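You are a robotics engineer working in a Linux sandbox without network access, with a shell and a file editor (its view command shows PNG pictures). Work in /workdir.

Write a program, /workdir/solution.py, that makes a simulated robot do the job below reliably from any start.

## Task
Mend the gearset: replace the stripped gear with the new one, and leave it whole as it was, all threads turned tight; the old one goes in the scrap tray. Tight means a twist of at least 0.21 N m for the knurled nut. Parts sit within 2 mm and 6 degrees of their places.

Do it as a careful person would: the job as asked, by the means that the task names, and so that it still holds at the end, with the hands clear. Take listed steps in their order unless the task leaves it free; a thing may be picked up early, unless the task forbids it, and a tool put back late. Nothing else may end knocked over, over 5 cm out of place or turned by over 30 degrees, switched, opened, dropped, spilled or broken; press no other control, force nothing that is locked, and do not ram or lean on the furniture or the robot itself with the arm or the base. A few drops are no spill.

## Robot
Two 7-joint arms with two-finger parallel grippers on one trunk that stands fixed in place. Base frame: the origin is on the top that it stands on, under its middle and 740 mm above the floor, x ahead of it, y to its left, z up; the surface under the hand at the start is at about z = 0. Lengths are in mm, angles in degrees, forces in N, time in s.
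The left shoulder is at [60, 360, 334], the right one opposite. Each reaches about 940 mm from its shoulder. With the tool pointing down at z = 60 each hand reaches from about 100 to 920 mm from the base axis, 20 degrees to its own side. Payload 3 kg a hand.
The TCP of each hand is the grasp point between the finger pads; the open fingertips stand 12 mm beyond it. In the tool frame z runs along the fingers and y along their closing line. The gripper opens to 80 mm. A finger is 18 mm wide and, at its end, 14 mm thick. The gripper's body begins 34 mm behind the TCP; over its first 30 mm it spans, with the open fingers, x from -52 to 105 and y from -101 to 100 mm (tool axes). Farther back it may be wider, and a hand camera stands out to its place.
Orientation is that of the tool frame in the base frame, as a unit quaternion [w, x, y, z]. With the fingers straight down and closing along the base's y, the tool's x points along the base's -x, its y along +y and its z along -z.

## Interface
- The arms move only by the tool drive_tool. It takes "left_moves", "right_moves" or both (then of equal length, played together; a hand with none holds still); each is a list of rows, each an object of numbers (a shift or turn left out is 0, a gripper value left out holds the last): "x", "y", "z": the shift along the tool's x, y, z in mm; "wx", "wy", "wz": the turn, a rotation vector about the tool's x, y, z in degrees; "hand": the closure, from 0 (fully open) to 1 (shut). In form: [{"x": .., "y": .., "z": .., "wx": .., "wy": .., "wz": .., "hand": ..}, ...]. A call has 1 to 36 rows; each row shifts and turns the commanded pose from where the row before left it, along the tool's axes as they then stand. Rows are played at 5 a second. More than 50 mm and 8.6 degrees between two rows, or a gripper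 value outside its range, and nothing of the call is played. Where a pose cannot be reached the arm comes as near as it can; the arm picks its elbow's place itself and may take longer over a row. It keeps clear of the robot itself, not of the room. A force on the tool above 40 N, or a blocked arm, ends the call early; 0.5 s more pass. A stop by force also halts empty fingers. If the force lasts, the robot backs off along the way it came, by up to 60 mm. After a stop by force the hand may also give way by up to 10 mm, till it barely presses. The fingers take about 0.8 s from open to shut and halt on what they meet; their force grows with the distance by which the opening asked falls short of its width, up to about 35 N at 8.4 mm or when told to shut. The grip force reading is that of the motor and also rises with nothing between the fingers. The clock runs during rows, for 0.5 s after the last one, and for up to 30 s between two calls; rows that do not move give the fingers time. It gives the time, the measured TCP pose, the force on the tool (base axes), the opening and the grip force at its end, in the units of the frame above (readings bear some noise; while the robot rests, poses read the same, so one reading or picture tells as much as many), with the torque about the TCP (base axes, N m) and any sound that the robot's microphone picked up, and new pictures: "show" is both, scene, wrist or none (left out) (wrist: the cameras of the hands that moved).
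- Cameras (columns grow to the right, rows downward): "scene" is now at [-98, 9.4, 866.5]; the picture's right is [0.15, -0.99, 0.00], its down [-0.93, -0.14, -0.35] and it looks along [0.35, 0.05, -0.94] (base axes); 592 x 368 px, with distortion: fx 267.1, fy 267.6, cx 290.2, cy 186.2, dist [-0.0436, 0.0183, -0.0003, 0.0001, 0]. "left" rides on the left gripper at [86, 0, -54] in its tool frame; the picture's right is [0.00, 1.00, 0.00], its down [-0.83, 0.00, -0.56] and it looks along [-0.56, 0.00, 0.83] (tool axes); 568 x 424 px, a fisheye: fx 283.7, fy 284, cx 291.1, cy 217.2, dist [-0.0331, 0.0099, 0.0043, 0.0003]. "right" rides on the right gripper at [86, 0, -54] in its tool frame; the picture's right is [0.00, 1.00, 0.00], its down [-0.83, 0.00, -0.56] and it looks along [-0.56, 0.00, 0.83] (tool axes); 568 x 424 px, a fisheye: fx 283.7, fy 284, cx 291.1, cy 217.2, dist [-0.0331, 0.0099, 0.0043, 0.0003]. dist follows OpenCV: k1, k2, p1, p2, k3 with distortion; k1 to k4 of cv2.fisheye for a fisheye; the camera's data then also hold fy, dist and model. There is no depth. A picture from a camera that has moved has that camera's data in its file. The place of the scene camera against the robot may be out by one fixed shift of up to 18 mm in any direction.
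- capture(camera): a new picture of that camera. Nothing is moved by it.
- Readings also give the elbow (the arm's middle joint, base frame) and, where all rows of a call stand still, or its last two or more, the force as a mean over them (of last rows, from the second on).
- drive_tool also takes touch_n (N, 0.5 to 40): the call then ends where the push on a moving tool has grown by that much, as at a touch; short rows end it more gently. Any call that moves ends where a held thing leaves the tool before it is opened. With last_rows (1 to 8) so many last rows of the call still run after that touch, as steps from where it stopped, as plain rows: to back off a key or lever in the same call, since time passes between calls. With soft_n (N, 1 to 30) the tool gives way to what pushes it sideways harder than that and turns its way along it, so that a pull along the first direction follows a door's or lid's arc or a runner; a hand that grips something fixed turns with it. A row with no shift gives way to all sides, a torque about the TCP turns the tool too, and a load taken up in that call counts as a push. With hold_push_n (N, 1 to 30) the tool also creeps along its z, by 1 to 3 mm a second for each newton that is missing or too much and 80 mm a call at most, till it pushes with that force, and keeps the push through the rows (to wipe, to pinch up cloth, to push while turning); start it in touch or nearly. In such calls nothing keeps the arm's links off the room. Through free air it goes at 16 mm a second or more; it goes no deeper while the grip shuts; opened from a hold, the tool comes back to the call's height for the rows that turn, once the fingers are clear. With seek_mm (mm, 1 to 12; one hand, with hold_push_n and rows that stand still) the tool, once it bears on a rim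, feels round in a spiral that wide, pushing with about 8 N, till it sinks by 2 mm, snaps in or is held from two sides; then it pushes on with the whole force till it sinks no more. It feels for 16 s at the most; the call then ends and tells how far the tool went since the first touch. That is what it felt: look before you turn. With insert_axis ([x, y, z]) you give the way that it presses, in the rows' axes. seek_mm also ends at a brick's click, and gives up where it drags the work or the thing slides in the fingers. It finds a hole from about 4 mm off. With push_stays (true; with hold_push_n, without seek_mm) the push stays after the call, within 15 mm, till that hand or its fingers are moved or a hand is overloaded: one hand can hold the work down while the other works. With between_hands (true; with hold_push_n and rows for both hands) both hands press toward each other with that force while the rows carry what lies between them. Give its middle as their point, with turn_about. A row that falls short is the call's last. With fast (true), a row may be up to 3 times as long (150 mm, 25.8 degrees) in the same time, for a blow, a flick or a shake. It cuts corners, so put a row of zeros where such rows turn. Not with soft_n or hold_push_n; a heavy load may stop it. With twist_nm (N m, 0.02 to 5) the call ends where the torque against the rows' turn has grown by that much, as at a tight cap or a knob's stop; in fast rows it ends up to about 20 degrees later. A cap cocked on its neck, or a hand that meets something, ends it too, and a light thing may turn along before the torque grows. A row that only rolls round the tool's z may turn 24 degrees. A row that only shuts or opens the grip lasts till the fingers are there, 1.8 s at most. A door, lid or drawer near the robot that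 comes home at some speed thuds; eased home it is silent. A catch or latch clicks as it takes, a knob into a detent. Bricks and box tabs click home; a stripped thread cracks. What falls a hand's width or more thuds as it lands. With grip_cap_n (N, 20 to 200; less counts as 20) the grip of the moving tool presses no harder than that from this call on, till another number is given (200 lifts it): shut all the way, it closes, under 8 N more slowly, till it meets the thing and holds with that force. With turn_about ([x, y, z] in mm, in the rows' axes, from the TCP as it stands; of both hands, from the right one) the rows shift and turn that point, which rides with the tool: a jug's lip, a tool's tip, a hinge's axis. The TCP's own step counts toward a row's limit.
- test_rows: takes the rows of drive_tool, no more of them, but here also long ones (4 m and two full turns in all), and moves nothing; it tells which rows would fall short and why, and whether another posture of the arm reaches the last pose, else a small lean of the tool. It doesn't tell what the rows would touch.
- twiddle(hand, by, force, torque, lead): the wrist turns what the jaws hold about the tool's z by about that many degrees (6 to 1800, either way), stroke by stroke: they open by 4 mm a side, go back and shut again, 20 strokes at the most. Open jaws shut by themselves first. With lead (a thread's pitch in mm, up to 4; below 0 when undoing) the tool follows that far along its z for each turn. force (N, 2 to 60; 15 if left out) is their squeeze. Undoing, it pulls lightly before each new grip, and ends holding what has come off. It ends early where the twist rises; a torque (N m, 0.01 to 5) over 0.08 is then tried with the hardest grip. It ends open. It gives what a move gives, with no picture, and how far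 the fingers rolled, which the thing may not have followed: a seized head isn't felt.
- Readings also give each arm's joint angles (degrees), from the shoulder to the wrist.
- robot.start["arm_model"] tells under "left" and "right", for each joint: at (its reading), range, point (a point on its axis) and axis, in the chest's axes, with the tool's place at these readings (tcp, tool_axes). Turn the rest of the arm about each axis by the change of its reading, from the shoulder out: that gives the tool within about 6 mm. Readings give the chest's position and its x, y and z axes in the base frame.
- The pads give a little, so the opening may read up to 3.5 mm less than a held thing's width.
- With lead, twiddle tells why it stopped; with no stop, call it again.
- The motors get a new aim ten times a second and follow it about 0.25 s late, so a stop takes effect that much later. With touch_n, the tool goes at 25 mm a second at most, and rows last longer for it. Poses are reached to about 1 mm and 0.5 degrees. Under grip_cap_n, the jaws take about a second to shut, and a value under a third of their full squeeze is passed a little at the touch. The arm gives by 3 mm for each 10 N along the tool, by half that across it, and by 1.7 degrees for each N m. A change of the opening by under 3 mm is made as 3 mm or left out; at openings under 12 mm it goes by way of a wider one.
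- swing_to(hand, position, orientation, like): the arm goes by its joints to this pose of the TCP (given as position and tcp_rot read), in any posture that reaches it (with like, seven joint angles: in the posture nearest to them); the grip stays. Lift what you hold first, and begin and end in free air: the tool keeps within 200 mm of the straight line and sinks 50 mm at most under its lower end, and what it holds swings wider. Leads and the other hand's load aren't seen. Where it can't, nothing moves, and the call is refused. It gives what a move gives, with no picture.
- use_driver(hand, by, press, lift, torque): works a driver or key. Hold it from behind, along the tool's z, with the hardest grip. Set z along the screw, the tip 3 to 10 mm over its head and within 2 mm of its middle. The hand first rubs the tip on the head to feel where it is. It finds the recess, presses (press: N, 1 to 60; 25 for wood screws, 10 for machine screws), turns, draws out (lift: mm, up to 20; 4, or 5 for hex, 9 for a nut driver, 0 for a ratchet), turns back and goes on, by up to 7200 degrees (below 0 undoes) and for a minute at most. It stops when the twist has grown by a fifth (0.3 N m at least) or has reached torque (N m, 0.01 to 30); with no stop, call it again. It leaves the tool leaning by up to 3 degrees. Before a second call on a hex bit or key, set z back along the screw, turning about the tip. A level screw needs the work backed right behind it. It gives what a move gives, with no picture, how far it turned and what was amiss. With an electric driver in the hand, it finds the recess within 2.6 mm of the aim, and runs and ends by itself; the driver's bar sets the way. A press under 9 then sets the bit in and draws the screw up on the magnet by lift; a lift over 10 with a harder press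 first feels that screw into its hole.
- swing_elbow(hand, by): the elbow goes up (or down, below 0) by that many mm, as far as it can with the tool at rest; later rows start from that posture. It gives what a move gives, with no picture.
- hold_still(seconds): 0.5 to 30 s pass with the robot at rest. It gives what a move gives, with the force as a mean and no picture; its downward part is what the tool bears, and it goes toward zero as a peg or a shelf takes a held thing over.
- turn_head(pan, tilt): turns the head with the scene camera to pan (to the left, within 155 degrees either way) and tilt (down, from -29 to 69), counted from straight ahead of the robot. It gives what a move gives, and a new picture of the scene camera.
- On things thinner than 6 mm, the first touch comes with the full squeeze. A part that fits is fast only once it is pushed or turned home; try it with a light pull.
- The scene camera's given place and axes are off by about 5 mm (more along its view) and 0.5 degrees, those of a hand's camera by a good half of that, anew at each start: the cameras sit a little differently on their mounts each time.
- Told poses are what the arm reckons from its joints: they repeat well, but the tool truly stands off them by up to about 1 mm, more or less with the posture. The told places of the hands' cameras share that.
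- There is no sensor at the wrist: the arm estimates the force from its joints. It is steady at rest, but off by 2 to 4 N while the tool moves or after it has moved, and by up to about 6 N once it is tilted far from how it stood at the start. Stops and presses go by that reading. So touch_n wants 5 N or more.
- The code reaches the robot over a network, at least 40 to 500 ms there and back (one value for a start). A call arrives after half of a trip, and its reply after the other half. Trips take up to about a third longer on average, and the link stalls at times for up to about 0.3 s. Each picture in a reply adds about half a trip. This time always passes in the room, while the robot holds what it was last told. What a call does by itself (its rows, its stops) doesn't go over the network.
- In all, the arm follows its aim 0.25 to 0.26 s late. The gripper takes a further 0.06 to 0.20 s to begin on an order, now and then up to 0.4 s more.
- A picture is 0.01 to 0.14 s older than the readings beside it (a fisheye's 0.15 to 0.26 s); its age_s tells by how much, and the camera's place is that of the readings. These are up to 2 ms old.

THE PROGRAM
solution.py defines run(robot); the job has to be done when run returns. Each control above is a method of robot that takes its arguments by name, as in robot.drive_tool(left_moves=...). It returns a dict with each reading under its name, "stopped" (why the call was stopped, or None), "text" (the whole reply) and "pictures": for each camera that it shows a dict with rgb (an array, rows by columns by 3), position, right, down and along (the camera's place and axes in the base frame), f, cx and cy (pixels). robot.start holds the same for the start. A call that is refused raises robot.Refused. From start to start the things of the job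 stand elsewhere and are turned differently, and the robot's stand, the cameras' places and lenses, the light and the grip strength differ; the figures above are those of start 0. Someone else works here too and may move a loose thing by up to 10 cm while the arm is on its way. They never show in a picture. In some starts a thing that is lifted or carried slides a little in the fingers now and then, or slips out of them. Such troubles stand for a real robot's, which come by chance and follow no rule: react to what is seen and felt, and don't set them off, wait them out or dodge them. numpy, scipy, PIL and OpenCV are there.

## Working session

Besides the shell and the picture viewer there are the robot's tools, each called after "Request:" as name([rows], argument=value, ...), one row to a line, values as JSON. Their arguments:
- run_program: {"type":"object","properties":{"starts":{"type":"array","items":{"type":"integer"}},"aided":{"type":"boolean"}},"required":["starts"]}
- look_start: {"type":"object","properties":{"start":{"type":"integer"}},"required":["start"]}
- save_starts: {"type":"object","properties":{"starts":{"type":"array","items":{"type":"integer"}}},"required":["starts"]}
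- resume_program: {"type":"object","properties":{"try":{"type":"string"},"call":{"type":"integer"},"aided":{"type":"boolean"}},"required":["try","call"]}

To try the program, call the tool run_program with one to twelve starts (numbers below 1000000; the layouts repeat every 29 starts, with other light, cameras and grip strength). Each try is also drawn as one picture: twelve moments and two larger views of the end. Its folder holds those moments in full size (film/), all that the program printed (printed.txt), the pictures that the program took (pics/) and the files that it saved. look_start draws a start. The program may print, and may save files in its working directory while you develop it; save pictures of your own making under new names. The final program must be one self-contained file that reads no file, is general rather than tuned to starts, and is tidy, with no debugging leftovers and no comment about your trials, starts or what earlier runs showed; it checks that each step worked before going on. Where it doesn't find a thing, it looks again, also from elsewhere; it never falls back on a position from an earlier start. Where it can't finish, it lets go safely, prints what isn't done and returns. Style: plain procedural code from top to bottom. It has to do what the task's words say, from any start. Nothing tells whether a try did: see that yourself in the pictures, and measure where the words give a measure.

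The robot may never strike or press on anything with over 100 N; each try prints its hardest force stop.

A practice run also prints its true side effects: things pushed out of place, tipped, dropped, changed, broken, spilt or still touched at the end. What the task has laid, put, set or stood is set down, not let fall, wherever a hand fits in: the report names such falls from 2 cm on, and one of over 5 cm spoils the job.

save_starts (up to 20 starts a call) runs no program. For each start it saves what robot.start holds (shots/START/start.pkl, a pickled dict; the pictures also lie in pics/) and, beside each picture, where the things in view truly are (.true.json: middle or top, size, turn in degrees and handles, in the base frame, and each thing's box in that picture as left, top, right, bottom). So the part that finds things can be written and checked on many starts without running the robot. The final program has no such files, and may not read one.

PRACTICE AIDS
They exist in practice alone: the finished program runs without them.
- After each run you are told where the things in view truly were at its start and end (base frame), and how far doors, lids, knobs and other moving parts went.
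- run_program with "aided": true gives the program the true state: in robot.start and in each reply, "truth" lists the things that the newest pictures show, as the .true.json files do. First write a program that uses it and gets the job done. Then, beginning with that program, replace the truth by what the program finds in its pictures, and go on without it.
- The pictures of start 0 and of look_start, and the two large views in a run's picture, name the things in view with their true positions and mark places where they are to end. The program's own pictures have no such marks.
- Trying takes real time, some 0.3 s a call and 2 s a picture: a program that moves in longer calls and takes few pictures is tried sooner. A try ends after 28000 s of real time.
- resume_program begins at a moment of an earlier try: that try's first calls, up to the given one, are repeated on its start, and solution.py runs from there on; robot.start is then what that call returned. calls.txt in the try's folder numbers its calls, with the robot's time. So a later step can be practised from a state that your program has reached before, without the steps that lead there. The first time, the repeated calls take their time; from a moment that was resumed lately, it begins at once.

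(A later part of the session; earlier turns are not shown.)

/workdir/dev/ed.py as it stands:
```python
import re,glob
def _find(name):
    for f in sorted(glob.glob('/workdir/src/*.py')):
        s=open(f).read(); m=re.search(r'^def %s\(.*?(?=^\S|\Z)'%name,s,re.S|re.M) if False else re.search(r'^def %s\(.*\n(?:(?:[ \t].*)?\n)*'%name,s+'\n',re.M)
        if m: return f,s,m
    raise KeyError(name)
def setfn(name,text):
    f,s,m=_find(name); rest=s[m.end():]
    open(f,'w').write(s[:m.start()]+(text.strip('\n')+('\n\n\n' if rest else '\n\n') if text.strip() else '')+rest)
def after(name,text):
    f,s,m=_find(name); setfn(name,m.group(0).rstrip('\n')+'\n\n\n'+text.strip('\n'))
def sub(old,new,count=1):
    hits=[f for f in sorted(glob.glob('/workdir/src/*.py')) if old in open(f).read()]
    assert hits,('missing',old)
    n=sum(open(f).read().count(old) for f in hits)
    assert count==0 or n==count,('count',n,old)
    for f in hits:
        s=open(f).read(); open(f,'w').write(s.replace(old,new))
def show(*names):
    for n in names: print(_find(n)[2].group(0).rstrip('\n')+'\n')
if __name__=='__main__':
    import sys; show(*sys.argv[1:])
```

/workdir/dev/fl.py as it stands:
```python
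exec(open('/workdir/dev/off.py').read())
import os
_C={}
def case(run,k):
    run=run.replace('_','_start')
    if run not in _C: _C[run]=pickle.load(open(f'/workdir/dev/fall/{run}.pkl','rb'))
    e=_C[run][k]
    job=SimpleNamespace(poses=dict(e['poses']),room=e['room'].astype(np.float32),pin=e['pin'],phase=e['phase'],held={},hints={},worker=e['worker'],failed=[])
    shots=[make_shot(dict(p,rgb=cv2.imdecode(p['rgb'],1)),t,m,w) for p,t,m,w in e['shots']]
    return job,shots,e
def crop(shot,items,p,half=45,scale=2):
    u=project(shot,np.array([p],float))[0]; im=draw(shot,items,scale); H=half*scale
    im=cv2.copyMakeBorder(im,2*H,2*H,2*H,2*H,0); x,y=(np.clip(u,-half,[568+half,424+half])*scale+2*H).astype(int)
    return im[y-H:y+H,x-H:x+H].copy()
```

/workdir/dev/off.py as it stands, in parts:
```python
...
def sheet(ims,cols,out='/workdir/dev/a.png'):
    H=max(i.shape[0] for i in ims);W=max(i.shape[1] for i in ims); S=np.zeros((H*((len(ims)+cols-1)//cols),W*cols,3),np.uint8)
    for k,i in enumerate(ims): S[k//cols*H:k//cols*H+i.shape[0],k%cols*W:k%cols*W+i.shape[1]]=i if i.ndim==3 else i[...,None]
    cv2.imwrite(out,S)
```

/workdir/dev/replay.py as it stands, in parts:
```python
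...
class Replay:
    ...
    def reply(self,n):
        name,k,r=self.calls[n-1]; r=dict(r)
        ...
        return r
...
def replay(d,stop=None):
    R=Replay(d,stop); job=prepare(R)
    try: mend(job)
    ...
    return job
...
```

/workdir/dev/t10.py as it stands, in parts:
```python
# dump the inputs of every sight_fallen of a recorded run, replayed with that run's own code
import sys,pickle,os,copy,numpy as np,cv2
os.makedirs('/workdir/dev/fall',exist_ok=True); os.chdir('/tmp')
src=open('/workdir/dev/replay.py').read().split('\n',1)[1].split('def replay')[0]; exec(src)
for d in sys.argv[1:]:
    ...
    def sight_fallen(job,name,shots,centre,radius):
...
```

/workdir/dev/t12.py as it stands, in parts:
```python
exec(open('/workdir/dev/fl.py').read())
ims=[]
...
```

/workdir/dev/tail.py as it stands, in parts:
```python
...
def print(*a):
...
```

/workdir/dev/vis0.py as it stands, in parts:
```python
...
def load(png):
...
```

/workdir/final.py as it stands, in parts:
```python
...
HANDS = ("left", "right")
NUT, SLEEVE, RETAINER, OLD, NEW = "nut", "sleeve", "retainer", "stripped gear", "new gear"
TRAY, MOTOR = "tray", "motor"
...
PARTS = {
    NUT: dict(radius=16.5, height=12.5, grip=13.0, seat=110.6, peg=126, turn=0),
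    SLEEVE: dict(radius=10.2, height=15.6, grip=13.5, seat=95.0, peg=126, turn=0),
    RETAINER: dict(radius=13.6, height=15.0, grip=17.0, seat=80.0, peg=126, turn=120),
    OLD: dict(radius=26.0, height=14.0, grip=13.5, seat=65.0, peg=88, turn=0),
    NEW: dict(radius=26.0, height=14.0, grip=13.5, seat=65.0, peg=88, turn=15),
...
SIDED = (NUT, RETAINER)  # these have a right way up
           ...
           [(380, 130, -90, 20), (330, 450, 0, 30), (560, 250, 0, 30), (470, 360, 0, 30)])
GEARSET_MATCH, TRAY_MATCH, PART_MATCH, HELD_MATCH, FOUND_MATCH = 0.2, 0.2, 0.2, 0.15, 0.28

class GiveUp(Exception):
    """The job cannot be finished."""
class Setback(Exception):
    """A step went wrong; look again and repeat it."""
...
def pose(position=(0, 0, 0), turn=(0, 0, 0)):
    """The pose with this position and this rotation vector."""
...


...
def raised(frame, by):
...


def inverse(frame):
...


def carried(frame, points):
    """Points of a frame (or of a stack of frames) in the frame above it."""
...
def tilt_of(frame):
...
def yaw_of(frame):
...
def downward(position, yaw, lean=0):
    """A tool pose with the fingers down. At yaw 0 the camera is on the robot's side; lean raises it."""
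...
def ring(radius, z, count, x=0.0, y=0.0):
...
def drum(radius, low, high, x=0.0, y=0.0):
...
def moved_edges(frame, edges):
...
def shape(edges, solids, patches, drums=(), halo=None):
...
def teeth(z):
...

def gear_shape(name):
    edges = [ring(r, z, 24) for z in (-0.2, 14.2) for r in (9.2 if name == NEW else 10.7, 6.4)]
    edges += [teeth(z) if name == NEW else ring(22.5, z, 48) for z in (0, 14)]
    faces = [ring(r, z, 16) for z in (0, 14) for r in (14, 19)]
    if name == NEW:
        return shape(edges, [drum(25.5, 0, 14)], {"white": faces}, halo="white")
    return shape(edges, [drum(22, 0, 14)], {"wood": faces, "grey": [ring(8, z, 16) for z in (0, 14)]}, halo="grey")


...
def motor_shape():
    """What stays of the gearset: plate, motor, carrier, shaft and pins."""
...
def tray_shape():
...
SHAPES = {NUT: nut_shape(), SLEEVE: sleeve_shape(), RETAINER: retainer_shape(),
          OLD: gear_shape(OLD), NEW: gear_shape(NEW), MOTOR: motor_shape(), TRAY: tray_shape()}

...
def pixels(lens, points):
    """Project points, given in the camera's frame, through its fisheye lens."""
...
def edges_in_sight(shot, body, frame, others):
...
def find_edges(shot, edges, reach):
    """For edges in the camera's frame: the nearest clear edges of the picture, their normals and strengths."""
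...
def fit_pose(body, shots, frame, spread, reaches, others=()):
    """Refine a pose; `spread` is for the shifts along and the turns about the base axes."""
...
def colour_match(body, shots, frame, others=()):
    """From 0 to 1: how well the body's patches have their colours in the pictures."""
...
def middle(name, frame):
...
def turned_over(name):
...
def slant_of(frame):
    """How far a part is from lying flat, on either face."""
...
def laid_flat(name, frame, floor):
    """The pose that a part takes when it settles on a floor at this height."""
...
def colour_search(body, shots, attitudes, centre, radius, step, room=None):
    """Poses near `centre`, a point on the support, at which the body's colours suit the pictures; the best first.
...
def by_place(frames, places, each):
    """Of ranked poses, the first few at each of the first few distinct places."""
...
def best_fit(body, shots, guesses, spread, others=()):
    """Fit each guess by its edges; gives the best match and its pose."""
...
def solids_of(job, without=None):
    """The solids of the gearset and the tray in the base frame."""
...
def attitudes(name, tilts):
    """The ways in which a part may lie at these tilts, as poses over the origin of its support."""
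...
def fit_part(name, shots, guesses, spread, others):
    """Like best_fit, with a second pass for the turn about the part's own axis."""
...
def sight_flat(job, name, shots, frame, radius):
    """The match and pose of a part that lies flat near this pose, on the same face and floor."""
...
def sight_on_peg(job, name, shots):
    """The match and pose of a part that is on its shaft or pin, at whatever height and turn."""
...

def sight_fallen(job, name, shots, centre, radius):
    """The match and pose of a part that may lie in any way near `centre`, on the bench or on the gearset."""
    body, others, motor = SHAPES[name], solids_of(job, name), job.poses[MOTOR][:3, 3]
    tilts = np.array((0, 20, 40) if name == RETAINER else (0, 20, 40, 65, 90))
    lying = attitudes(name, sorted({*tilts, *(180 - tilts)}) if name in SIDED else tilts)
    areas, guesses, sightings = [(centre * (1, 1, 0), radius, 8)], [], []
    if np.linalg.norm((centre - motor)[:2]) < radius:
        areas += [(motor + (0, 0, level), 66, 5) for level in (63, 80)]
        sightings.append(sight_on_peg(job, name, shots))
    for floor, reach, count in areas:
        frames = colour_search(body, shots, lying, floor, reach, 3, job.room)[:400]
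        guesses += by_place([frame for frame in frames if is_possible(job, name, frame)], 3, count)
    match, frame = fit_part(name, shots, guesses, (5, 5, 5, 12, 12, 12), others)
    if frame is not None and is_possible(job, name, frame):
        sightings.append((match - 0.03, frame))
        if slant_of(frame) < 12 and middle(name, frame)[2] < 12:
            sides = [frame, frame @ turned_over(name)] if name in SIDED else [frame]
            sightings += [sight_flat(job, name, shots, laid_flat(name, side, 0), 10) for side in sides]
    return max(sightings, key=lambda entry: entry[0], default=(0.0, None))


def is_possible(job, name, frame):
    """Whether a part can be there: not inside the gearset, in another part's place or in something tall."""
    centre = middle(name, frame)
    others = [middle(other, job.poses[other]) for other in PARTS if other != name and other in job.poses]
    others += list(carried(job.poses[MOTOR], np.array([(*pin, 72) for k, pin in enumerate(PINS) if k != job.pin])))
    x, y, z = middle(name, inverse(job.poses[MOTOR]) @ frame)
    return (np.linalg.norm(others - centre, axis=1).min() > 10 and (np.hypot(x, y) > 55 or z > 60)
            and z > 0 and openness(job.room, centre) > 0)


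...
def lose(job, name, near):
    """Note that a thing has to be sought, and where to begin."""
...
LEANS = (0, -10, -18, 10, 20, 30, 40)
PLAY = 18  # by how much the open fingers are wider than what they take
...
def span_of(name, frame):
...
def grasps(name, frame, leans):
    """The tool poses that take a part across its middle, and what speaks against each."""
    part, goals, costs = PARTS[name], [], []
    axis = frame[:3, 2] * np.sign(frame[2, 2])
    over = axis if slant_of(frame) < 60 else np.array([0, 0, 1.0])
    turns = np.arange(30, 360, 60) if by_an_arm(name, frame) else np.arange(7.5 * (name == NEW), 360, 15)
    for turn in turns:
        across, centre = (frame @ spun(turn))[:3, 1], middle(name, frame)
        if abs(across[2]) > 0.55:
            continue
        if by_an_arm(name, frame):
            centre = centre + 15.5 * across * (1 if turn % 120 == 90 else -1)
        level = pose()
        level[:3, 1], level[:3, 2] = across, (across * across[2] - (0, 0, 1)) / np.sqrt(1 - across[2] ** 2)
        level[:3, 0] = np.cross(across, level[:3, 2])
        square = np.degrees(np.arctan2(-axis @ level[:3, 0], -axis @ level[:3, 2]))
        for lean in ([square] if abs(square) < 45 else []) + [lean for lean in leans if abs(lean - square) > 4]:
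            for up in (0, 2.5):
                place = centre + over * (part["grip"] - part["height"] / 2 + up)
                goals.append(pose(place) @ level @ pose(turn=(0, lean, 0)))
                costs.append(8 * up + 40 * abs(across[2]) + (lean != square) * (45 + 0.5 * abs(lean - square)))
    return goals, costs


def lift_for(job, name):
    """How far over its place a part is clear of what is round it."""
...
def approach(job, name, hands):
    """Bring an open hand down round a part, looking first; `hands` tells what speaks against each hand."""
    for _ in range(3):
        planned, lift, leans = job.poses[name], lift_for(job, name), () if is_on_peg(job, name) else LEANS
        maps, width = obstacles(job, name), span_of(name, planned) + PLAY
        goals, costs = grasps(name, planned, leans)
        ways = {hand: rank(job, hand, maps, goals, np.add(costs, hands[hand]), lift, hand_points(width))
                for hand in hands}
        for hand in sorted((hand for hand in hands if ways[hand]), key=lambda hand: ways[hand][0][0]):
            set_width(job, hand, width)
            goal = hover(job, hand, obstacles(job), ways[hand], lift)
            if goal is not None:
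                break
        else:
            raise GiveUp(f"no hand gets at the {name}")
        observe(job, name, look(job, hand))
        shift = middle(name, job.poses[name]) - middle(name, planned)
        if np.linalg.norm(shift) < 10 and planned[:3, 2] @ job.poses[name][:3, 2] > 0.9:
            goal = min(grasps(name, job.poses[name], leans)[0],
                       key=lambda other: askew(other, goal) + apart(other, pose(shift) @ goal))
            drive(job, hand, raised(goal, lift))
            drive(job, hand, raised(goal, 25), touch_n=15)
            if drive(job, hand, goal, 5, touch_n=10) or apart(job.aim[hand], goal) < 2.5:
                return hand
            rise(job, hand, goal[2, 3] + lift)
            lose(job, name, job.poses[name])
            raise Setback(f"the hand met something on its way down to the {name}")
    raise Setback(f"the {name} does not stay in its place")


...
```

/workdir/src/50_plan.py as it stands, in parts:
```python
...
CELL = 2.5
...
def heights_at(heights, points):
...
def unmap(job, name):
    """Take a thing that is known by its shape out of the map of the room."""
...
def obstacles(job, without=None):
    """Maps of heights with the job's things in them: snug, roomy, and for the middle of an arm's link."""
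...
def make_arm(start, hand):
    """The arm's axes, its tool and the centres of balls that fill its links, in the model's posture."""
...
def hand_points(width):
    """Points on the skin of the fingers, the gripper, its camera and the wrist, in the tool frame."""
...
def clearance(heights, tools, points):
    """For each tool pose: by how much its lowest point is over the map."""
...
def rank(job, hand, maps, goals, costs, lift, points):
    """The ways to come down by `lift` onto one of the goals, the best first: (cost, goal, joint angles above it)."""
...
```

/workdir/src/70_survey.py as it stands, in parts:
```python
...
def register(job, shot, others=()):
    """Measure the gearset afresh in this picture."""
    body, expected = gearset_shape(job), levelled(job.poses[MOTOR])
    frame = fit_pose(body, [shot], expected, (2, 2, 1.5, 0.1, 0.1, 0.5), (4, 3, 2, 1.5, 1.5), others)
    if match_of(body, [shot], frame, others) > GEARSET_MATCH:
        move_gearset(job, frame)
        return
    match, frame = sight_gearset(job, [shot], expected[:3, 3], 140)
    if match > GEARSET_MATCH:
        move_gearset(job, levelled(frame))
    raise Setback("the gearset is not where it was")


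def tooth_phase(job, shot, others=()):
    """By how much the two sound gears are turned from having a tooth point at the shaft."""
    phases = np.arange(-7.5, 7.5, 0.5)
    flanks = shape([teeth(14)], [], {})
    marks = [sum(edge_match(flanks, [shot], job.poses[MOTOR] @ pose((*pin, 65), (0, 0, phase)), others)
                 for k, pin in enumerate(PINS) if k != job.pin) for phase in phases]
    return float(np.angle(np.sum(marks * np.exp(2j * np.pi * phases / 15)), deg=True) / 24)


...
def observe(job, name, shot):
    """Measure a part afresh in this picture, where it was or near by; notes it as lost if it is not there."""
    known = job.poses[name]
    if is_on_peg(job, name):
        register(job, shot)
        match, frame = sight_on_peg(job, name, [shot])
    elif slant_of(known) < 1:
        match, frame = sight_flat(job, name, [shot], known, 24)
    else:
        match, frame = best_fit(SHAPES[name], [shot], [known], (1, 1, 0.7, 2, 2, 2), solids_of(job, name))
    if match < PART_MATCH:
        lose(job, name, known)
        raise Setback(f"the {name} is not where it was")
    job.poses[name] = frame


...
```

View /workdir/dev/a.png

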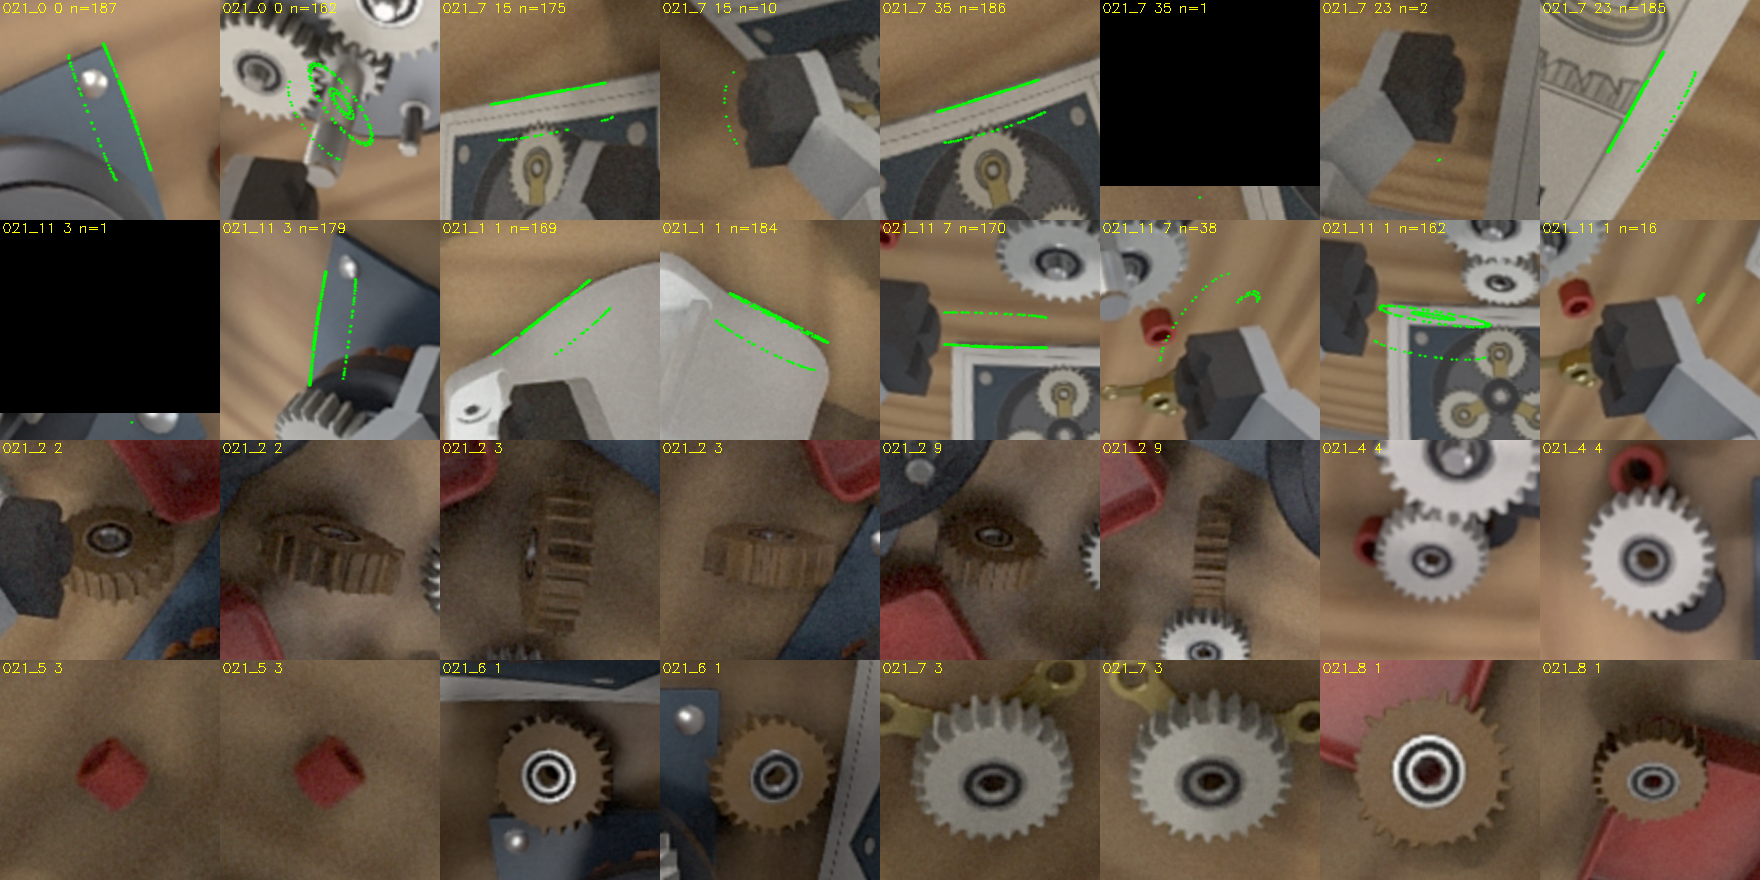

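```bash
cd /workdir; cat /tmp/c.txt; cat > dev/t13.py <<'EOF'
exec(open('/workdir/dev/fl.py').read())
def allround(body, shot, frame, others, slack=0.8):
    edges = edges_in_sight(shot, body, frame, others)
    if not len(edges): return 0
    edges = moved_edges(inverse(shot.camera) @ frame, edges)
    found, normals, strength = find_edges(shot, edges, 2 * slack)
    miss = np.linalg.norm(found - pixels(shot.lens, edges[:, :3]), axis=1)
    marks = strength * np.exp(-0.5 * (miss / slack) ** 2)
    return 2*np.linalg.eigvalsh((normals.T*marks)@normals)[0]/(len(edges)+10)
T=[];F=[]
for f in sorted(os.listdir('dev/fall')):
    run=f[:-4].replace('start','')
    for k in range(len(pickle.load(open('dev/fall/'+f,'rb')))):
        job,shots,e=case(run,k); m,fr=e['res']; t=e['true']; name=e['name']
        if fr is None or m<0.25: continue
        err=np.linalg.norm(middle(name,fr)-t[0]); oth=solids_of(job,name); b=SHAPES[name]
        v=[allround(b,s,fr,oth)*colour_match(b,[s],fr,oth) for s in shots]
        (T if err<(12 if name==RETAINER else 6) else F).append((round(float(np.mean(v)),2),f"{run}#{k} {name[:3]} m={m:.2f} v={np.round(v,2)} t={tilt_of(fr):.0f} e={err:.0f}"))
    _C.clear()
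print('TRUE',*sorted(T)[:14],sep='\n'); print('FALSE',*sorted(F)[::-1][:14],sep='\n')
EOF
python dev/t13.py
```

```text
TRUE
(0.07, '021_7#4 new m=0.26 v=[0.14 0.  ] t=64 e=3')
(0.26, '021_5#3 sle m=0.32 v=[0.33 0.18] t=23 e=1')
(0.34, '021_1#3 ret m=0.52 v=[0.41 0.27] t=21 e=8')
(0.35, '021_4#4 new m=0.40 v=[0.25 0.45] t=47 e=4')
(0.36, '021_5#1 str m=0.42 v=[0.33 0.39] t=0 e=3')
(0.41, '021_6#1 str m=0.45 v=[0.43 0.39] t=16 e=2')
(0.45, '021_3#1 str m=0.50 v=[0.43 0.46] t=1 e=0')
(0.46, '021_6#0 nut m=0.53 v=[0.51 0.42] t=0 e=1')
(0.47, '021_11#4 new m=0.61 v=[0.64 0.3 ] t=0 e=2')
(0.47, '021_4#0 nut m=0.57 v=[0.51 0.43] t=0 e=1')
(0.48, '021_3#5 ret m=0.52 v=[0.53 0.43] t=180 e=9')
(0.48, '021_5#2 sle m=0.57 v=[0.48 0.47] t=81 e=1')
(0.49, '021_1#4 ret m=0.63 v=[0.5  0.48] t=21 e=8')
(0.5, '021_3#3 ret m=0.60 v=[0.41 0.59] t=180 e=10')
FALSE
(0.4, '021_7#33 new m=0.43 v=[0.4  0.39] t=9 e=12')
(0.3, '021_8#5 str m=0.34 v=[0.08 0.52] t=73 e=15')
(0.21, '021_7#29 new m=0.49 v=[0.42 0.  ] t=0 e=18')
(0.2, '021_8#4 str m=0.40 v=[0.   0.41] t=11 e=16')
(0.2, '021_7#18 new m=0.45 v=[0.39 0.  ] t=4 e=11')
(0.17, '021_0#1 new m=0.28 v=[0.34 0.  ] t=8 e=158')
(0.16, '021_9#2 new m=0.30 v=[0.25 0.07] t=56 e=279')
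(0.15, '021_7#31 new m=0.26 v=[0.02 0.28] t=54 e=204')
(0.15, '021_7#19 new m=0.29 v=[0.28 0.03] t=47 e=205')
(0.14, '021_7#26 new m=0.29 v=[0.26 0.03] t=47 e=202')
(0.14, '021_7#13 new m=0.28 v=[0.26 0.02] t=47 e=206')
(0.13, '021_7#30 new m=0.31 v=[0.25 0.  ] t=52 e=206')
(0.13, '021_11#5 new m=0.26 v=[0.03 0.23] t=44 e=174')
(0.12, '021_9#1 new m=0.30 v=[0.01 0.22] t=55 e=278')
```

```bash
cd /workdir; cat /tmp/c.txt; python - <<'EOF'
exec(open('dev/ed.py').read().split("if __name__")[0])
setfn('edge_match','''def edge_marks(body, shot, frame, others, slack):
    """For the body's edges in sight: how well the picture shows them within `slack` pixels, and their normals."""
    edges = edges_in_sight(shot, body, frame, others)
    if not len(edges):
        return np.zeros(0), np.zeros((0, 2))
    edges = moved_edges(inverse(shot.camera) @ frame, edges)
    found, normals, strength = find_edges(shot, edges, 2 * slack)
    miss = np.linalg.norm(found - pixels(shot.lens, edges[:, :3]), axis=1)
    return strength * np.exp(-0.5 * (miss / slack) ** 2), normals


def edge_match(body, shots, frame, others=(), slack=0.8):
    """From 0 to 1: how much of the body's edges the pictures show."""
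    return np.concatenate([np.zeros(10)] + [edge_marks(body, shot, frame, others, slack)[0] for shot in shots]).mean()
''')
after('match_of','''def strict_match(body, shots, frame, others):
    """Like match_of, but each picture counts alike, and only by the direction in which it shows the fewest edges."""
    total = 0
    for shot in shots:
        marks, normals = edge_marks(body, shot, frame, others, 0.8)
        weakest = 2 * np.linalg.eigvalsh(normals.T * marks @ normals)[0] / (len(marks) + 10)
        total += weakest * colour_match(body, [shot], frame, others)
    return total / len(shots)
''')
setfn('best_fit','''def best_fit(body, shots, guesses, spread, others=(), judge=match_of):
    """Fit each guess by its edges; gives the best match and its pose."""
    frames = [fit_pose(body, shots, guess, spread, (6, 4, 3, 2, 1.5), others) for guess in guesses]
    matches = [judge(body, shots, frame, others) for frame in frames]
    return (max(matches), frames[np.argmax(matches)]) if frames else (0.0, None)
''')
setfn('sight_fallen','''def sight_fallen(job, name, shots, centre, radius):
    """The match and pose of a part that may lie in any way near `centre`: on the bench, on a thing or on the gearset."""
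    body, others, motor = SHAPES[name], solids_of(job, name), job.poses[MOTOR][:3, 3]
    tilts = np.array((0, 20, 40) if name == RETAINER else (0, 20, 40, 65, 90))
    tilts = sorted({*tilts, *(180 - tilts)}) if name in SIDED else tilts
    floor = centre * (1, 1, 0)
    areas = [(floor, radius, [tilt]) for tilt in tilts]
    areas += [(floor + (0, 0, level), radius, (0, 180) if name in SIDED else (0,)) for level in (14, 28)]
    frames = []
    if np.linalg.norm((centre - motor)[:2]) < radius:
        areas += [(motor + (0, 0, level), 66, tilts) for level in (63, 80)]
        frames.append(sight_on_peg(job, name, shots)[1])
    for support, reach, some in areas:
        guesses = colour_search(body, shots, attitudes(name, some), support, reach, 3, job.room)[:200]
        guesses = by_place([guess for guess in guesses if is_possible(job, name, guess)], 3, 3)
        frames.append(best_fit(body, shots, guesses, (5, 5, 5, 12, 12, 12), others, strict_match)[1])
    frames = [frame for frame in frames if frame is not None and is_possible(job, name, frame)]
    frames.sort(key=lambda frame: -strict_match(body, shots, frame, others))
    if not frames:
        return 0.0, None
    frame = fit_part(name, shots, frames[:1], (3, 3, 3, 6, 6, 6), others)[1]
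    sightings = [(strict_match(body, shots, other, others) - 0.03, other) for other in (frames[0], frame)]
    if slant_of(frame) < 12 and middle(name, frame)[2] < 12:
        for side in [frame, frame @ turned_over(name)] if name in SIDED else [frame]:
            flat = sight_flat(job, name, shots, laid_flat(name, side, 0), 10)[1]
            sightings.append((strict_match(body, shots, flat, others), flat))
    return max(sightings, key=lambda entry: entry[0])
''')
EOF
cat > dev/t14.py <<'EOF'
exec(open('/workdir/dev/fl.py').read())
part=int(sys.argv[1]); only=sys.argv[2:]; n=0
for f in sorted(os.listdir('dev/fall')):
    run=f[:-4].replace('start','')
    for k in range(len(pickle.load(open('dev/fall/'+f,'rb')))):
        if only and f'{run}#{k}' not in only: continue
        n+=1
        if n%2!=part: continue
        job,shots,e=case(run,k); t=e['true']; name=e['name']; t0=time.time()
        if t is None: continue
        m,fr=sight_fallen(job,name,shots,e['centre'],130)
        far=np.linalg.norm(np.subtract(t[0],e['centre'])[:2])
        err=np.linalg.norm(middle(name,fr)-t[0]) if fr is not None else 999
        ok=err<(12 if name==RETAINER else 5) and abs(slant_of(fr)-min(t[2],180-t[2]))<8 and (name not in SIDED or abs(tilt_of(fr)-t[2])<10)
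        print('OK' if ok else 'FALSE' if far>100 else 'BAD',f"{m:.2f} {run}#{k} {name[:3]} tilt={fr is not None and round(tilt_of(fr))}/{t[2]} z={fr is not None and round(middle(name,fr)[2])}/{t[0][2]} err={err:.0f} far={far:.0f} {time.time()-t0:.0f}s"); sys.stdout.flush()
    _C.clear()
EOF
export OMP_NUM_THREADS=1; (python dev/t14.py 0 > /tmp/a.txt 2>&1 &) ; python dev/t14.py 1 > /tmp/b.txt 2>&1; sleep 15; cat /tmp/a.txt /tmp/b.txt | grep ^OK | sort | head -8; cat /tmp/a.txt /tmp/b.txt | grep -c ^OK; cat /tmp/a.txt /tmp/b.txt | grep ^BAD;  cat /tmp/a.txt /tmp/b.txt | grep ^FALSE | sort -r | head -8; grep -h Error /tmp/a.txt /tmp/b.txt
```

```text
020_start42 GiveUp('the new gear was not found') 387 395
020_start42 9
Still running in the background as job /tmp/bash_jobs.1000/8e1c657b420e (pid 7381).
```

```bash
cd /workdir; sleep 30; pgrep -f t14; cat /tmp/a.txt /tmp/b.txt | grep ^OK | sort | head -8; cat /tmp/a.txt /tmp/b.txt | grep -c ^OK; cat /tmp/a.txt /tmp/b.txt | grep ^BAD;  cat /tmp/a.txt /tmp/b.txt | grep ^FALSE | sort -r | head -8; grep -h Error /tmp/a.txt /tmp/b.txt; cat /tmp/c.txt
```

```text
OK 0.27 021_11#3 new tilt=7/180 z=9/7.0 err=5 far=1 5s
OK 0.29 021_5#3 sle tilt=94/90 z=11/10.0 err=1 far=8 5s
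OK 0.31 021_1#3 ret tilt=21/21 z=16/15.0 err=8 far=83 33s
OK 0.31 021_8#0 str tilt=5/0 z=34/35.0 err=2 far=58 8s
OK 0.34 021_5#1 str tilt=0/0 z=8/11.0 err=3 far=34 6s
OK 0.35 021_8#3 str tilt=5/0 z=34/35.0 err=1 far=145 5s
OK 0.41 021_8#8 new tilt=0/0 z=7/7.0 err=1 far=1 4s
OK 0.42 021_3#1 str tilt=4/0 z=72/72.0 err=0 far=0 10s
52
BAD 0.10 021_2#3 str tilt=6/90 z=16/23.0 err=80 far=59 7s
BAD 0.18 021_2#9 str tilt=58/90 z=18/23.0 err=76 far=37 14s
BAD 0.30 021_7#6 new tilt=0/0 z=7/22.0 err=18 far=5 9s
BAD 0.24 021_7#24 new tilt=0/0 z=7/22.0 err=20 far=5 10s
BAD 0.19 021_7#28 new tilt=3/0 z=7/22.0 err=20 far=5 9s
BAD 0.15 021_7#32 new tilt=39/0 z=20/22.0 err=5 far=5 6s
BAD 0.33 021_4#4 new tilt=46/4 z=23/22.0 err=4 far=62 9s
BAD 0.39 021_6#1 str tilt=20/172 z=11/10.0 err=2 far=60 7s
BAD 0.11 021_7#1 new tilt=61/0 z=26/22.0 err=7 far=56 7s
BAD 0.19 021_7#3 new tilt=0/0 z=7/22.0 err=20 far=5 5s
BAD 0.33 021_7#11 new tilt=0/0 z=14/22.0 err=10 far=8 6s
BAD 0.23 021_7#17 new tilt=3/0 z=6/22.0 err=22 far=8 10s
BAD 0.25 021_7#35 new tilt=0/0 z=6/22.0 err=19 far=8 9s
FALSE 0.35 021_7#33 new tilt=9/0 z=12/22.0 err=13 far=143 8s
FALSE 0.30 021_7#12 new tilt=7/0 z=13/22.0 err=10 far=108 9s
FALSE 0.28 021_7#4 new tilt=19/0 z=17/22.0 err=9 far=151 8s
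FALSE 0.28 021_7#2 new tilt=47/0 z=27/22.0 err=5 far=131 12s
FALSE 0.25 021_7#25 new tilt=32/0 z=16/22.0 err=13 far=151 9s
FALSE 0.23 021_7#21 new tilt=4/0 z=86/22.0 err=206 far=138 11s
FALSE 0.21 021_7#29 new tilt=0/0 z=7/22.0 err=18 far=154 8s
FALSE 0.19 021_11#8 new tilt=45/180 z=87/7.0 err=404 far=380 5s
020_start42 GiveUp('the new gear was not found') 387 395
020_start42 9
020_start62 2
020_start63 2
020_start66 2
016_start6 GiveUp('the new gear could not be brought to its place') 537 542
016_start6 7
```

```bash
cd /workdir; python - <<'EOF'
exec(open('dev/ed.py').read().split("if __name__")[0])
setfn('gear_shape','''def gear_shape(name, toothed):
    edges = [ring(r, z, 24) for z in (-0.2, 14.2) for r in (9.2 if name == NEW else 10.7, 6.4)]
    edges += [teeth(z) if toothed else ring(22.5, z, 48) for z in (0, 14)]
    faces = [ring(r, z, 16) for z in (0, 14) for r in (14, 19)]
    if name == NEW:
        return shape(edges, [drum(25.5 if toothed else 22, 0, 14)], {"white": faces}, halo="white")
    return shape(edges, [drum(22, 0, 14)], {"wood": faces, "grey": [ring(8, z, 16) for z in (0, 14)]}, halo="grey")
''')
sub("OLD: gear_shape(OLD), NEW: gear_shape(NEW), MOTOR: motor_shape(), TRAY: tray_shape()}","OLD: gear_shape(OLD, False), NEW: gear_shape(NEW, True), MOTOR: motor_shape(), TRAY: tray_shape()}\nROUGH = {**SHAPES, NEW: gear_shape(NEW, False)}  # for poses that are hardly known: teeth would mislead the fit")
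setfn('sight_fallen','''def sight_fallen(job, name, shots, centre, radius):
    """The match and pose of a part that may lie in any way near `centre`: on the bench, on a thing or on the gearset."""
    body, others, motor = SHAPES[name], solids_of(job, name), job.poses[MOTOR][:3, 3]
    tilts = np.array((0, 20, 40) if name == RETAINER else (0, 20, 40, 65, 90))
    tilts = sorted({*tilts, *(180 - tilts)}) if name in SIDED else tilts
    floor = centre * (1, 1, 0)
    areas = [(floor, radius, [tilt]) for tilt in tilts]
    areas += [(floor + (0, 0, level), radius, (0, 180) if name in SIDED else (0,)) for level in (14, 28)]
    frames = []
    if np.linalg.norm((centre - motor)[:2]) < radius:
        areas += [(motor + (0, 0, level), 66, tilts) for level in (63, 80)]
        frames.append(sight_on_peg(job, name, shots)[1])
    for support, reach, some in areas:
        guesses = colour_search(body, shots, attitudes(name, some), support, reach, 3, job.room)[:200]
        guesses = by_place([guess for guess in guesses if is_possible(job, name, guess)], 3, 3)
        if guesses:
            frame = best_fit(ROUGH[name], shots, guesses, (5, 5, 5, 12, 12, 12), others, strict_match)[1]
            frames.append(fit_part(name, shots, [frame], (2, 2, 2, 3, 3, 6), others)[1])
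    sightings = [(strict_match(body, shots, frame, others) - 0.03, frame)
                 for frame in frames if is_possible(job, name, frame)]
    match, frame = max(sightings, key=lambda entry: entry[0], default=(0.0, None))
    if frame is not None and slant_of(frame) < 12 and middle(name, frame)[2] < 12:
        for side in [frame, frame @ turned_over(name)] if name in SIDED else [frame]:
            flat = sight_flat(job, name, shots, laid_flat(name, side, 0), 10)[1]
            sightings.append((strict_match(body, shots, flat, others), flat))
    return max(sightings, key=lambda entry: entry[0], default=(0.0, None))
''')
EOF
export OMP_NUM_THREADS=1; L="021_7#6 021_7#24 021_7#28 021_7#32 021_4#4 021_6#1 021_7#1 021_7#3 021_7#11 021_7#17 021_7#35 021_7#33 021_7#12 021_11#3 021_8#8 021_1#1"; (python dev/t14.py 0 $L > /tmp/a.txt 2>&1 &) ; python dev/t14.py 1 $L > /tmp/b.txt 2>&1; sleep 12; cat /tmp/a.txt /tmp/b.txt
```

```text
OK 0.75 021_11#3 new tilt=0/180 z=7/7.0 err=1 far=1 9s
BAD 0.39 021_6#1 str tilt=18/172 z=11/10.0 err=2 far=60 8s
BAD 0.20 021_7#3 new tilt=4/0 z=6/22.0 err=21 far=5 7s
BAD 0.21 021_7#11 new tilt=4/0 z=7/22.0 err=19 far=8 7s
BAD 0.22 021_7#17 new tilt=0/0 z=7/22.0 err=19 far=8 8s
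BAD 0.26 021_7#28 new tilt=2/0 z=9/22.0 err=18 far=5 8s
FALSE 0.29 021_7#33 new tilt=4/0 z=11/22.0 err=14 far=143 8s
OK 0.70 021_8#8 new tilt=0/0 z=7/7.0 err=1 far=1 7s
OK 0.69 021_1#1 new tilt=0/0 z=7/7.0 err=1 far=1 8s
OK 0.66 021_4#4 new tilt=4/4 z=22/22.0 err=1 far=62 11s
BAD 0.21 021_7#1 new tilt=0/0 z=7/22.0 err=20 far=56 10s
BAD 0.30 021_7#6 new tilt=0/0 z=7/22.0 err=18 far=5 8s
FALSE 0.05 021_7#12 new tilt=43/0 z=27/22.0 err=5 far=108 7s
BAD 0.24 021_7#24 new tilt=0/0 z=7/22.0 err=20 far=5 8s
BAD 0.23 021_7#32 new tilt=3/0 z=6/22.0 err=20 far=5 8s
BAD 0.27 021_7#35 new tilt=0/0 z=8/22.0 err=17 far=8 7s
```

```bash
cd /workdir; cat > dev/t15.py <<'EOF'
exec(open('/workdir/dev/fl.py').read())
job,shots,e=case('021_7',3); t=e['true']; print(t,{k:np.round(v[:3,3]).tolist() for k,v in job.poses.items()})
fr=pose(np.subtract(t[0],(0,0,7))); oth=solids_of(job,NEW)
print(is_possible(job,NEW,fr), heights_at(job.room,fr[:3,3]))
m,f=fit_part(NEW,shots,[fr],(2,2,2,3,3,6),oth); print(m,f[:3,3],tilt_of(f),strict_match(SHAPES[NEW],shots,f,oth))
g=colour_search(SHAPES[NEW],shots,attitudes(NEW,(0,)),e['centre']*(1,1,0)+(0,0,14),130,3,job.room); print([x[:3,3] for x in g[:3]])
m,f2=best_fit(ROUGH[NEW], shots, g[:1], (5, 5, 5, 12, 12, 12), oth, strict_match); print(m,f2[:3,3],tilt_of(f2))
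ims=[crop(s,[(SHAPES[NEW],f)],t[0],55,3) for s in shots]+[crop(s,[(ROUGH[NEW],f2)],t[0],55,3) for s in shots]
job,shots,e=case('021_6',1); m,f=sight_fallen(job,OLD,shots,e['centre'],130)
ims+=[crop(s,[(SHAPES[OLD],f)],e['true'][0],55,3) for s in shots]
job,shots,e=case('021_2',9); t=e['true']; oth=solids_of(job,OLD)
gs=[pose((*t[0][:2],0))@a for a in attitudes(OLD,[90])]; m,f=best_fit(SHAPES[OLD],shots,gs,(5,5,5,12,12,12),oth,strict_match); print(m,middle(OLD,f),t,tilt_of(f))
ims+=[crop(s,[(SHAPES[OLD],f)],t[0],55,3) for s in shots]
sheet(ims,4)
EOF
python dev/t15.py
```

```text
([309.0, -198.0, 22.0], -107.0, 0) {'motor': [245.0, -40.0, -0.0], 'tray': [279.0, 179.0, -2.0], 'nut': [361.0, 70.0, -0.0], 'sleeve': [380.0, 10.0, -0.0], 'retainer': [310.0, -191.0, 8.0], 'stripped gear': [282.0, 177.0, 4.0]}
False 0.0
0.7789317989554021 [ 309.37 -197.71   14.71] 0.20145861059354042 0.6800721441154287
[array([ 307. , -200. ,   14.2]), array([418. , -71. ,  14.2]), array([ 397. , -143. ,   14.2])]
0.41208178731042233 [ 309.91 -197.43   14.49] 3.143103292273124
0.0423464299381882 [148.95 -44.86  23.34] ([149.0, -48.0, 23.0], -155.0, 90) 86.67039212674936
```

View /workdir/dev/a.png

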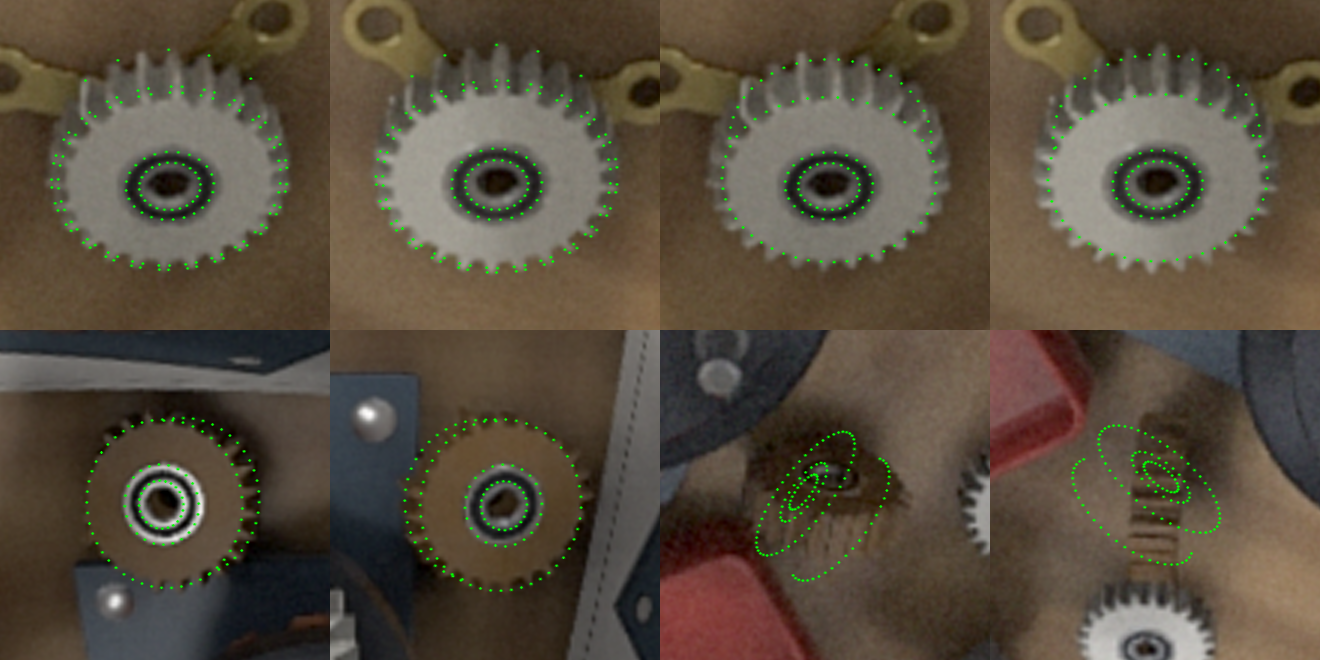

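```bash
cd /workdir; python - <<'EOF'
exec(open('dev/ed.py').read().split("if __name__")[0])
sub("axis=1).min() > 10 and","axis=1).min() > 7 and")
sub("0.2, 0.2, 0.2, 0.15, 0.28","0.2, 0.2, 0.2, 0.15, 0.25")
sub('''            raise GiveUp(f"no hand gets at the {name}")''','''            lose(job, name, planned)
            raise Setback(f"no hand gets at the {name}")''')
sub('''            for up in (0, 2.5):
                place = centre + over * (part["grip"] - part["height"] / 2 + up)
                goals.append(pose(place) @ level @ pose(turn=(0, lean, 0)))
                costs.append(8 * up + 40 * abs(across[2]) + (lean != square) * (45 + 0.5 * abs(lean - square)))
''','''            goal = pose(centre + over * (part["grip"] - part["height"] / 2)) @ level @ pose(turn=(0, lean, 0))
            sunk = 0.2 - carried(goal, fingers)[:, 2].min()
            for up in np.maximum((0, 2.5), min(sunk, 5)):
                goals.append(raised(goal, up))
                costs.append(8 * up + 40 * abs(across[2]) + (lean != square) * (45 + 0.5 * abs(lean - square)))
''')
sub('''    part, goals, costs = PARTS[name], [], []
''','''    part, goals, costs = PARTS[name], [], []
    fingers = hand_points(span_of(name, frame) + PLAY)
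''')
EOF
cat > dev/t16.py <<'EOF'
exec(open('/workdir/dev/fl.py').read())
exec(open('/workdir/dev/replay.py').read().split('\n',1)[1])
for run,k in [('021_4',4),('021_5',3),('021_6',1),('021_7',3),('021_8',0),('021_10',1)]:
    job,shots,e=case(run,k); R=Replay(run.replace('_','_start')); job.now=R.reply(e['n']); job.arms={h:make_arm(R.start,h) for h in HANDS}
    name=e['name']; m,fr=sight_fallen(job,name,shots,e['centre'],130); job.poses[name]=fr; unmap(job,name)
    maps=obstacles(job,name); goals,costs=grasps(name,fr,LEANS); w=span_of(name,fr)+PLAY
    print(run,name,round(m,2),round(tilt_of(fr)),len(goals),'best clearance',clearance(maps.snug,np.array(goals),hand_points(w)).max().round(1),[(h,len(r),r and round(r[0][0])) for h in HANDS for r in [rank(job,h,maps,goals,costs,lift_for(job,name),hand_points(w))]])
EOF
python dev/t16.py
```

```text
021_4 new gear 0.66 4 336 best clearance 15.5 [('left', 130, 21), ('right', 135, 15)]
021_5 sleeve 0.29 94 140 best clearance 4.6 [('left', 30, 81), ('right', 34, 85)]
021_6 stripped gear 0.39 18 338 best clearance -3.6 [('left', 0, []), ('right', 0, [])]
021_7 new gear 0.65 0 336 best clearance 15.7 [('left', 329, 1), ('right', 290, 66)]
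021_8 stripped gear 0.31 5 360 best clearance 27.5 [('left', 321, 68), ('right', 580, 4)]
021_10 retainer 0.53 23 346 best clearance 10.0 [('left', 122, 14), ('right', 127, 33)]
```

```bash
cd /workdir; cat > dev/t16.py <<'EOF'
exec(open('/workdir/dev/fl.py').read())
exec(open('/workdir/dev/replay.py').read().split('\n',1)[1])
for run,k in [('021_6',1)]:
    job,shots,e=case(run,k); R=Replay(run.replace('_','_start')); job.now=R.reply(e['n']); job.arms={h:make_arm(R.start,h) for h in HANDS}
    name=e['name']; m,fr=sight_fallen(job,name,shots,e['centre'],130); job.poses[name]=fr; unmap(job,name)
    maps, points = obstacles(job, name), hand_points(0)
    skin = carried(job.poses[name], SHAPES[name].edges[:, :3])
    spot = np.array([*middle(name, job.poses[name])[:2], skin[:, 2].max()]); print(spot, job.poses[MOTOR][:3,3],yaw_of(job.poses[MOTOR]))
    room = CELL * ndimage.distance_transform_edt(maps.snug < 30)
    for pull in ring(70, 0, 24)[:, :3]:
        hh=heights_at(maps.snug, spot + np.linspace(0, 1, 10)[:, None] * pull).max()
        if hh>8: continue
        goals=np.array([downward(spot+(0,0,11),yaw,lean) for yaw in range(0,360,15) for lean in LEANS])
        c=np.min([clearance(maps.snug,pose(s*pull)@goals,points) for s in np.linspace(0,1,6)],0)
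        ok=goals[c>0]
        print(pull.round(),hh,heights_at(room,spot+pull).round(),c.max().round(1),len(ok),[(h,len(r),r and round(r[0][0])) for h in HANDS for r in [rank(job,h,maps,ok,np.zeros(len(ok)),60,points)]] if len(ok) else '')
EOF
python dev/t16.py
```

```text
[325.11   6.49  24.73] [244.06 -40.    -0.63] 0.21679178666787846
[27. 65.  0.] 0.0 10.0 -5.4 0 
[ 9. 69.  0.] 0.0 28.0 10.1 3 [('left', 9, 2), ('right', 9, 5)]
[-9. 69.  0.] 0.0 48.0 3.0 1 [('left', 3, 23), ('right', 3, 26)]
[-27.  65.   0.] 0.0 59.0 -1.0 0 
[-43.  56.   0.] 4.592128 47.0 -8.3 0 
[-56.  43.   0.] 4.593478 32.0 -12.0 0 
[-65.  27.   0.] 4.59425 13.0 -40.3 0 
[ -9. -69.   0.] 0.0 13.0 -18.5 0 
[  9. -69.   0.] 0.0 18.0 -18.5 0 
```

```bash
cd /workdir; sed -i 's/; unmap(job,name)//' dev/t16.py; python dev/t16.py; python - <<'EOF'
exec(open('/workdir/dev/fl.py').read())
job,shots,e=case('021_6',1)
for x in range(380,280,-8): print(x,' '.join(f"{int(heights_at(job.room,np.array([x,y,0.]))):3d}" for y in range(100,-60,-10)))
EOF
grep -m1 -o "'name': 'gear leaflet'[^}]*" runs/021_start6/log.txt; python - <<'EOF'
import pickle
r=pickle.load(open('/workdir/runs/021_start6/rec.pkl','rb')); print([t for t in r['start']['truth'] if 'leaf' in t['name']])
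EOF
```

```text
[325.11   6.49  24.73] [244.06 -40.    -0.63] 0.21679178666787846
[27. 65.  0.] 0.0 10.0 -5.4 0 
[ 9. 69.  0.] 0.0 28.0 10.1 3 [('left', 9, 2), ('right', 9, 5)]
[-9. 69.  0.] 0.0 48.0 3.0 1 [('left', 3, 23), ('right', 3, 26)]
[-27.  65.   0.] 0.0 59.0 -1.0 0 
[-43.  56.   0.] 4.592128 47.0 -8.3 0 
[-56.  43.   0.] 4.593478 32.0 -12.0 0 
[-65.  27.   0.] 4.59425 13.0 -40.3 0 
[ -9. -69.   0.] 0.0 13.0 -18.5 0 
[  9. -69.   0.] 0.0 18.0 -18.5 0 
380  50  60  60  60  60  60  60  60  60  70  70  70  70  70  70  80
372  40  40  40  40  40  40  50  50  50  50  50  60  60  60  60  60
364  30  30  30  30  30  30  40  40  40  40  40  40  40  40  50  50
356   0   0   0   5   5   5  20  20  20  20  20  20  20  30  30  30
348   0   0   0   0   0   0   0   0   0   0   0   0   5   5   5  10
340   0   0   0   0   0   0   0   0   0   0   0   0   0   0   0   0
332   0   0   0   0   0   0   0   0   0   0   0   0   0   0   0   0
324   0   0   0   0   0   0   0   0   0   0   0   0   0   0   0   0
316   0   0   0   0   0   0   0   0   0   0   0   0   0   0   0   0
308   0   0   0   0   0   0   0   0   0   0   0   0   0   0   0   0
300   0   0   0   0   0   0   0   0   0   0   0   0   0   0   0   0
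292   0   0   0   0   0   0   0   0   0   0   0   0   0   0   0   0
284   0   0   0   0   0   0   0   0   0   0   0   0   0   0   0   0
[{'name': 'gear leaflet', 'centre': [450.0, -19.0, 133.0], 'size': [420.0, 193.0, 265.0], 'yaw': -94.0, 'tilt': 0, 'foot_top_z': [0.0, 265.0]}]
```

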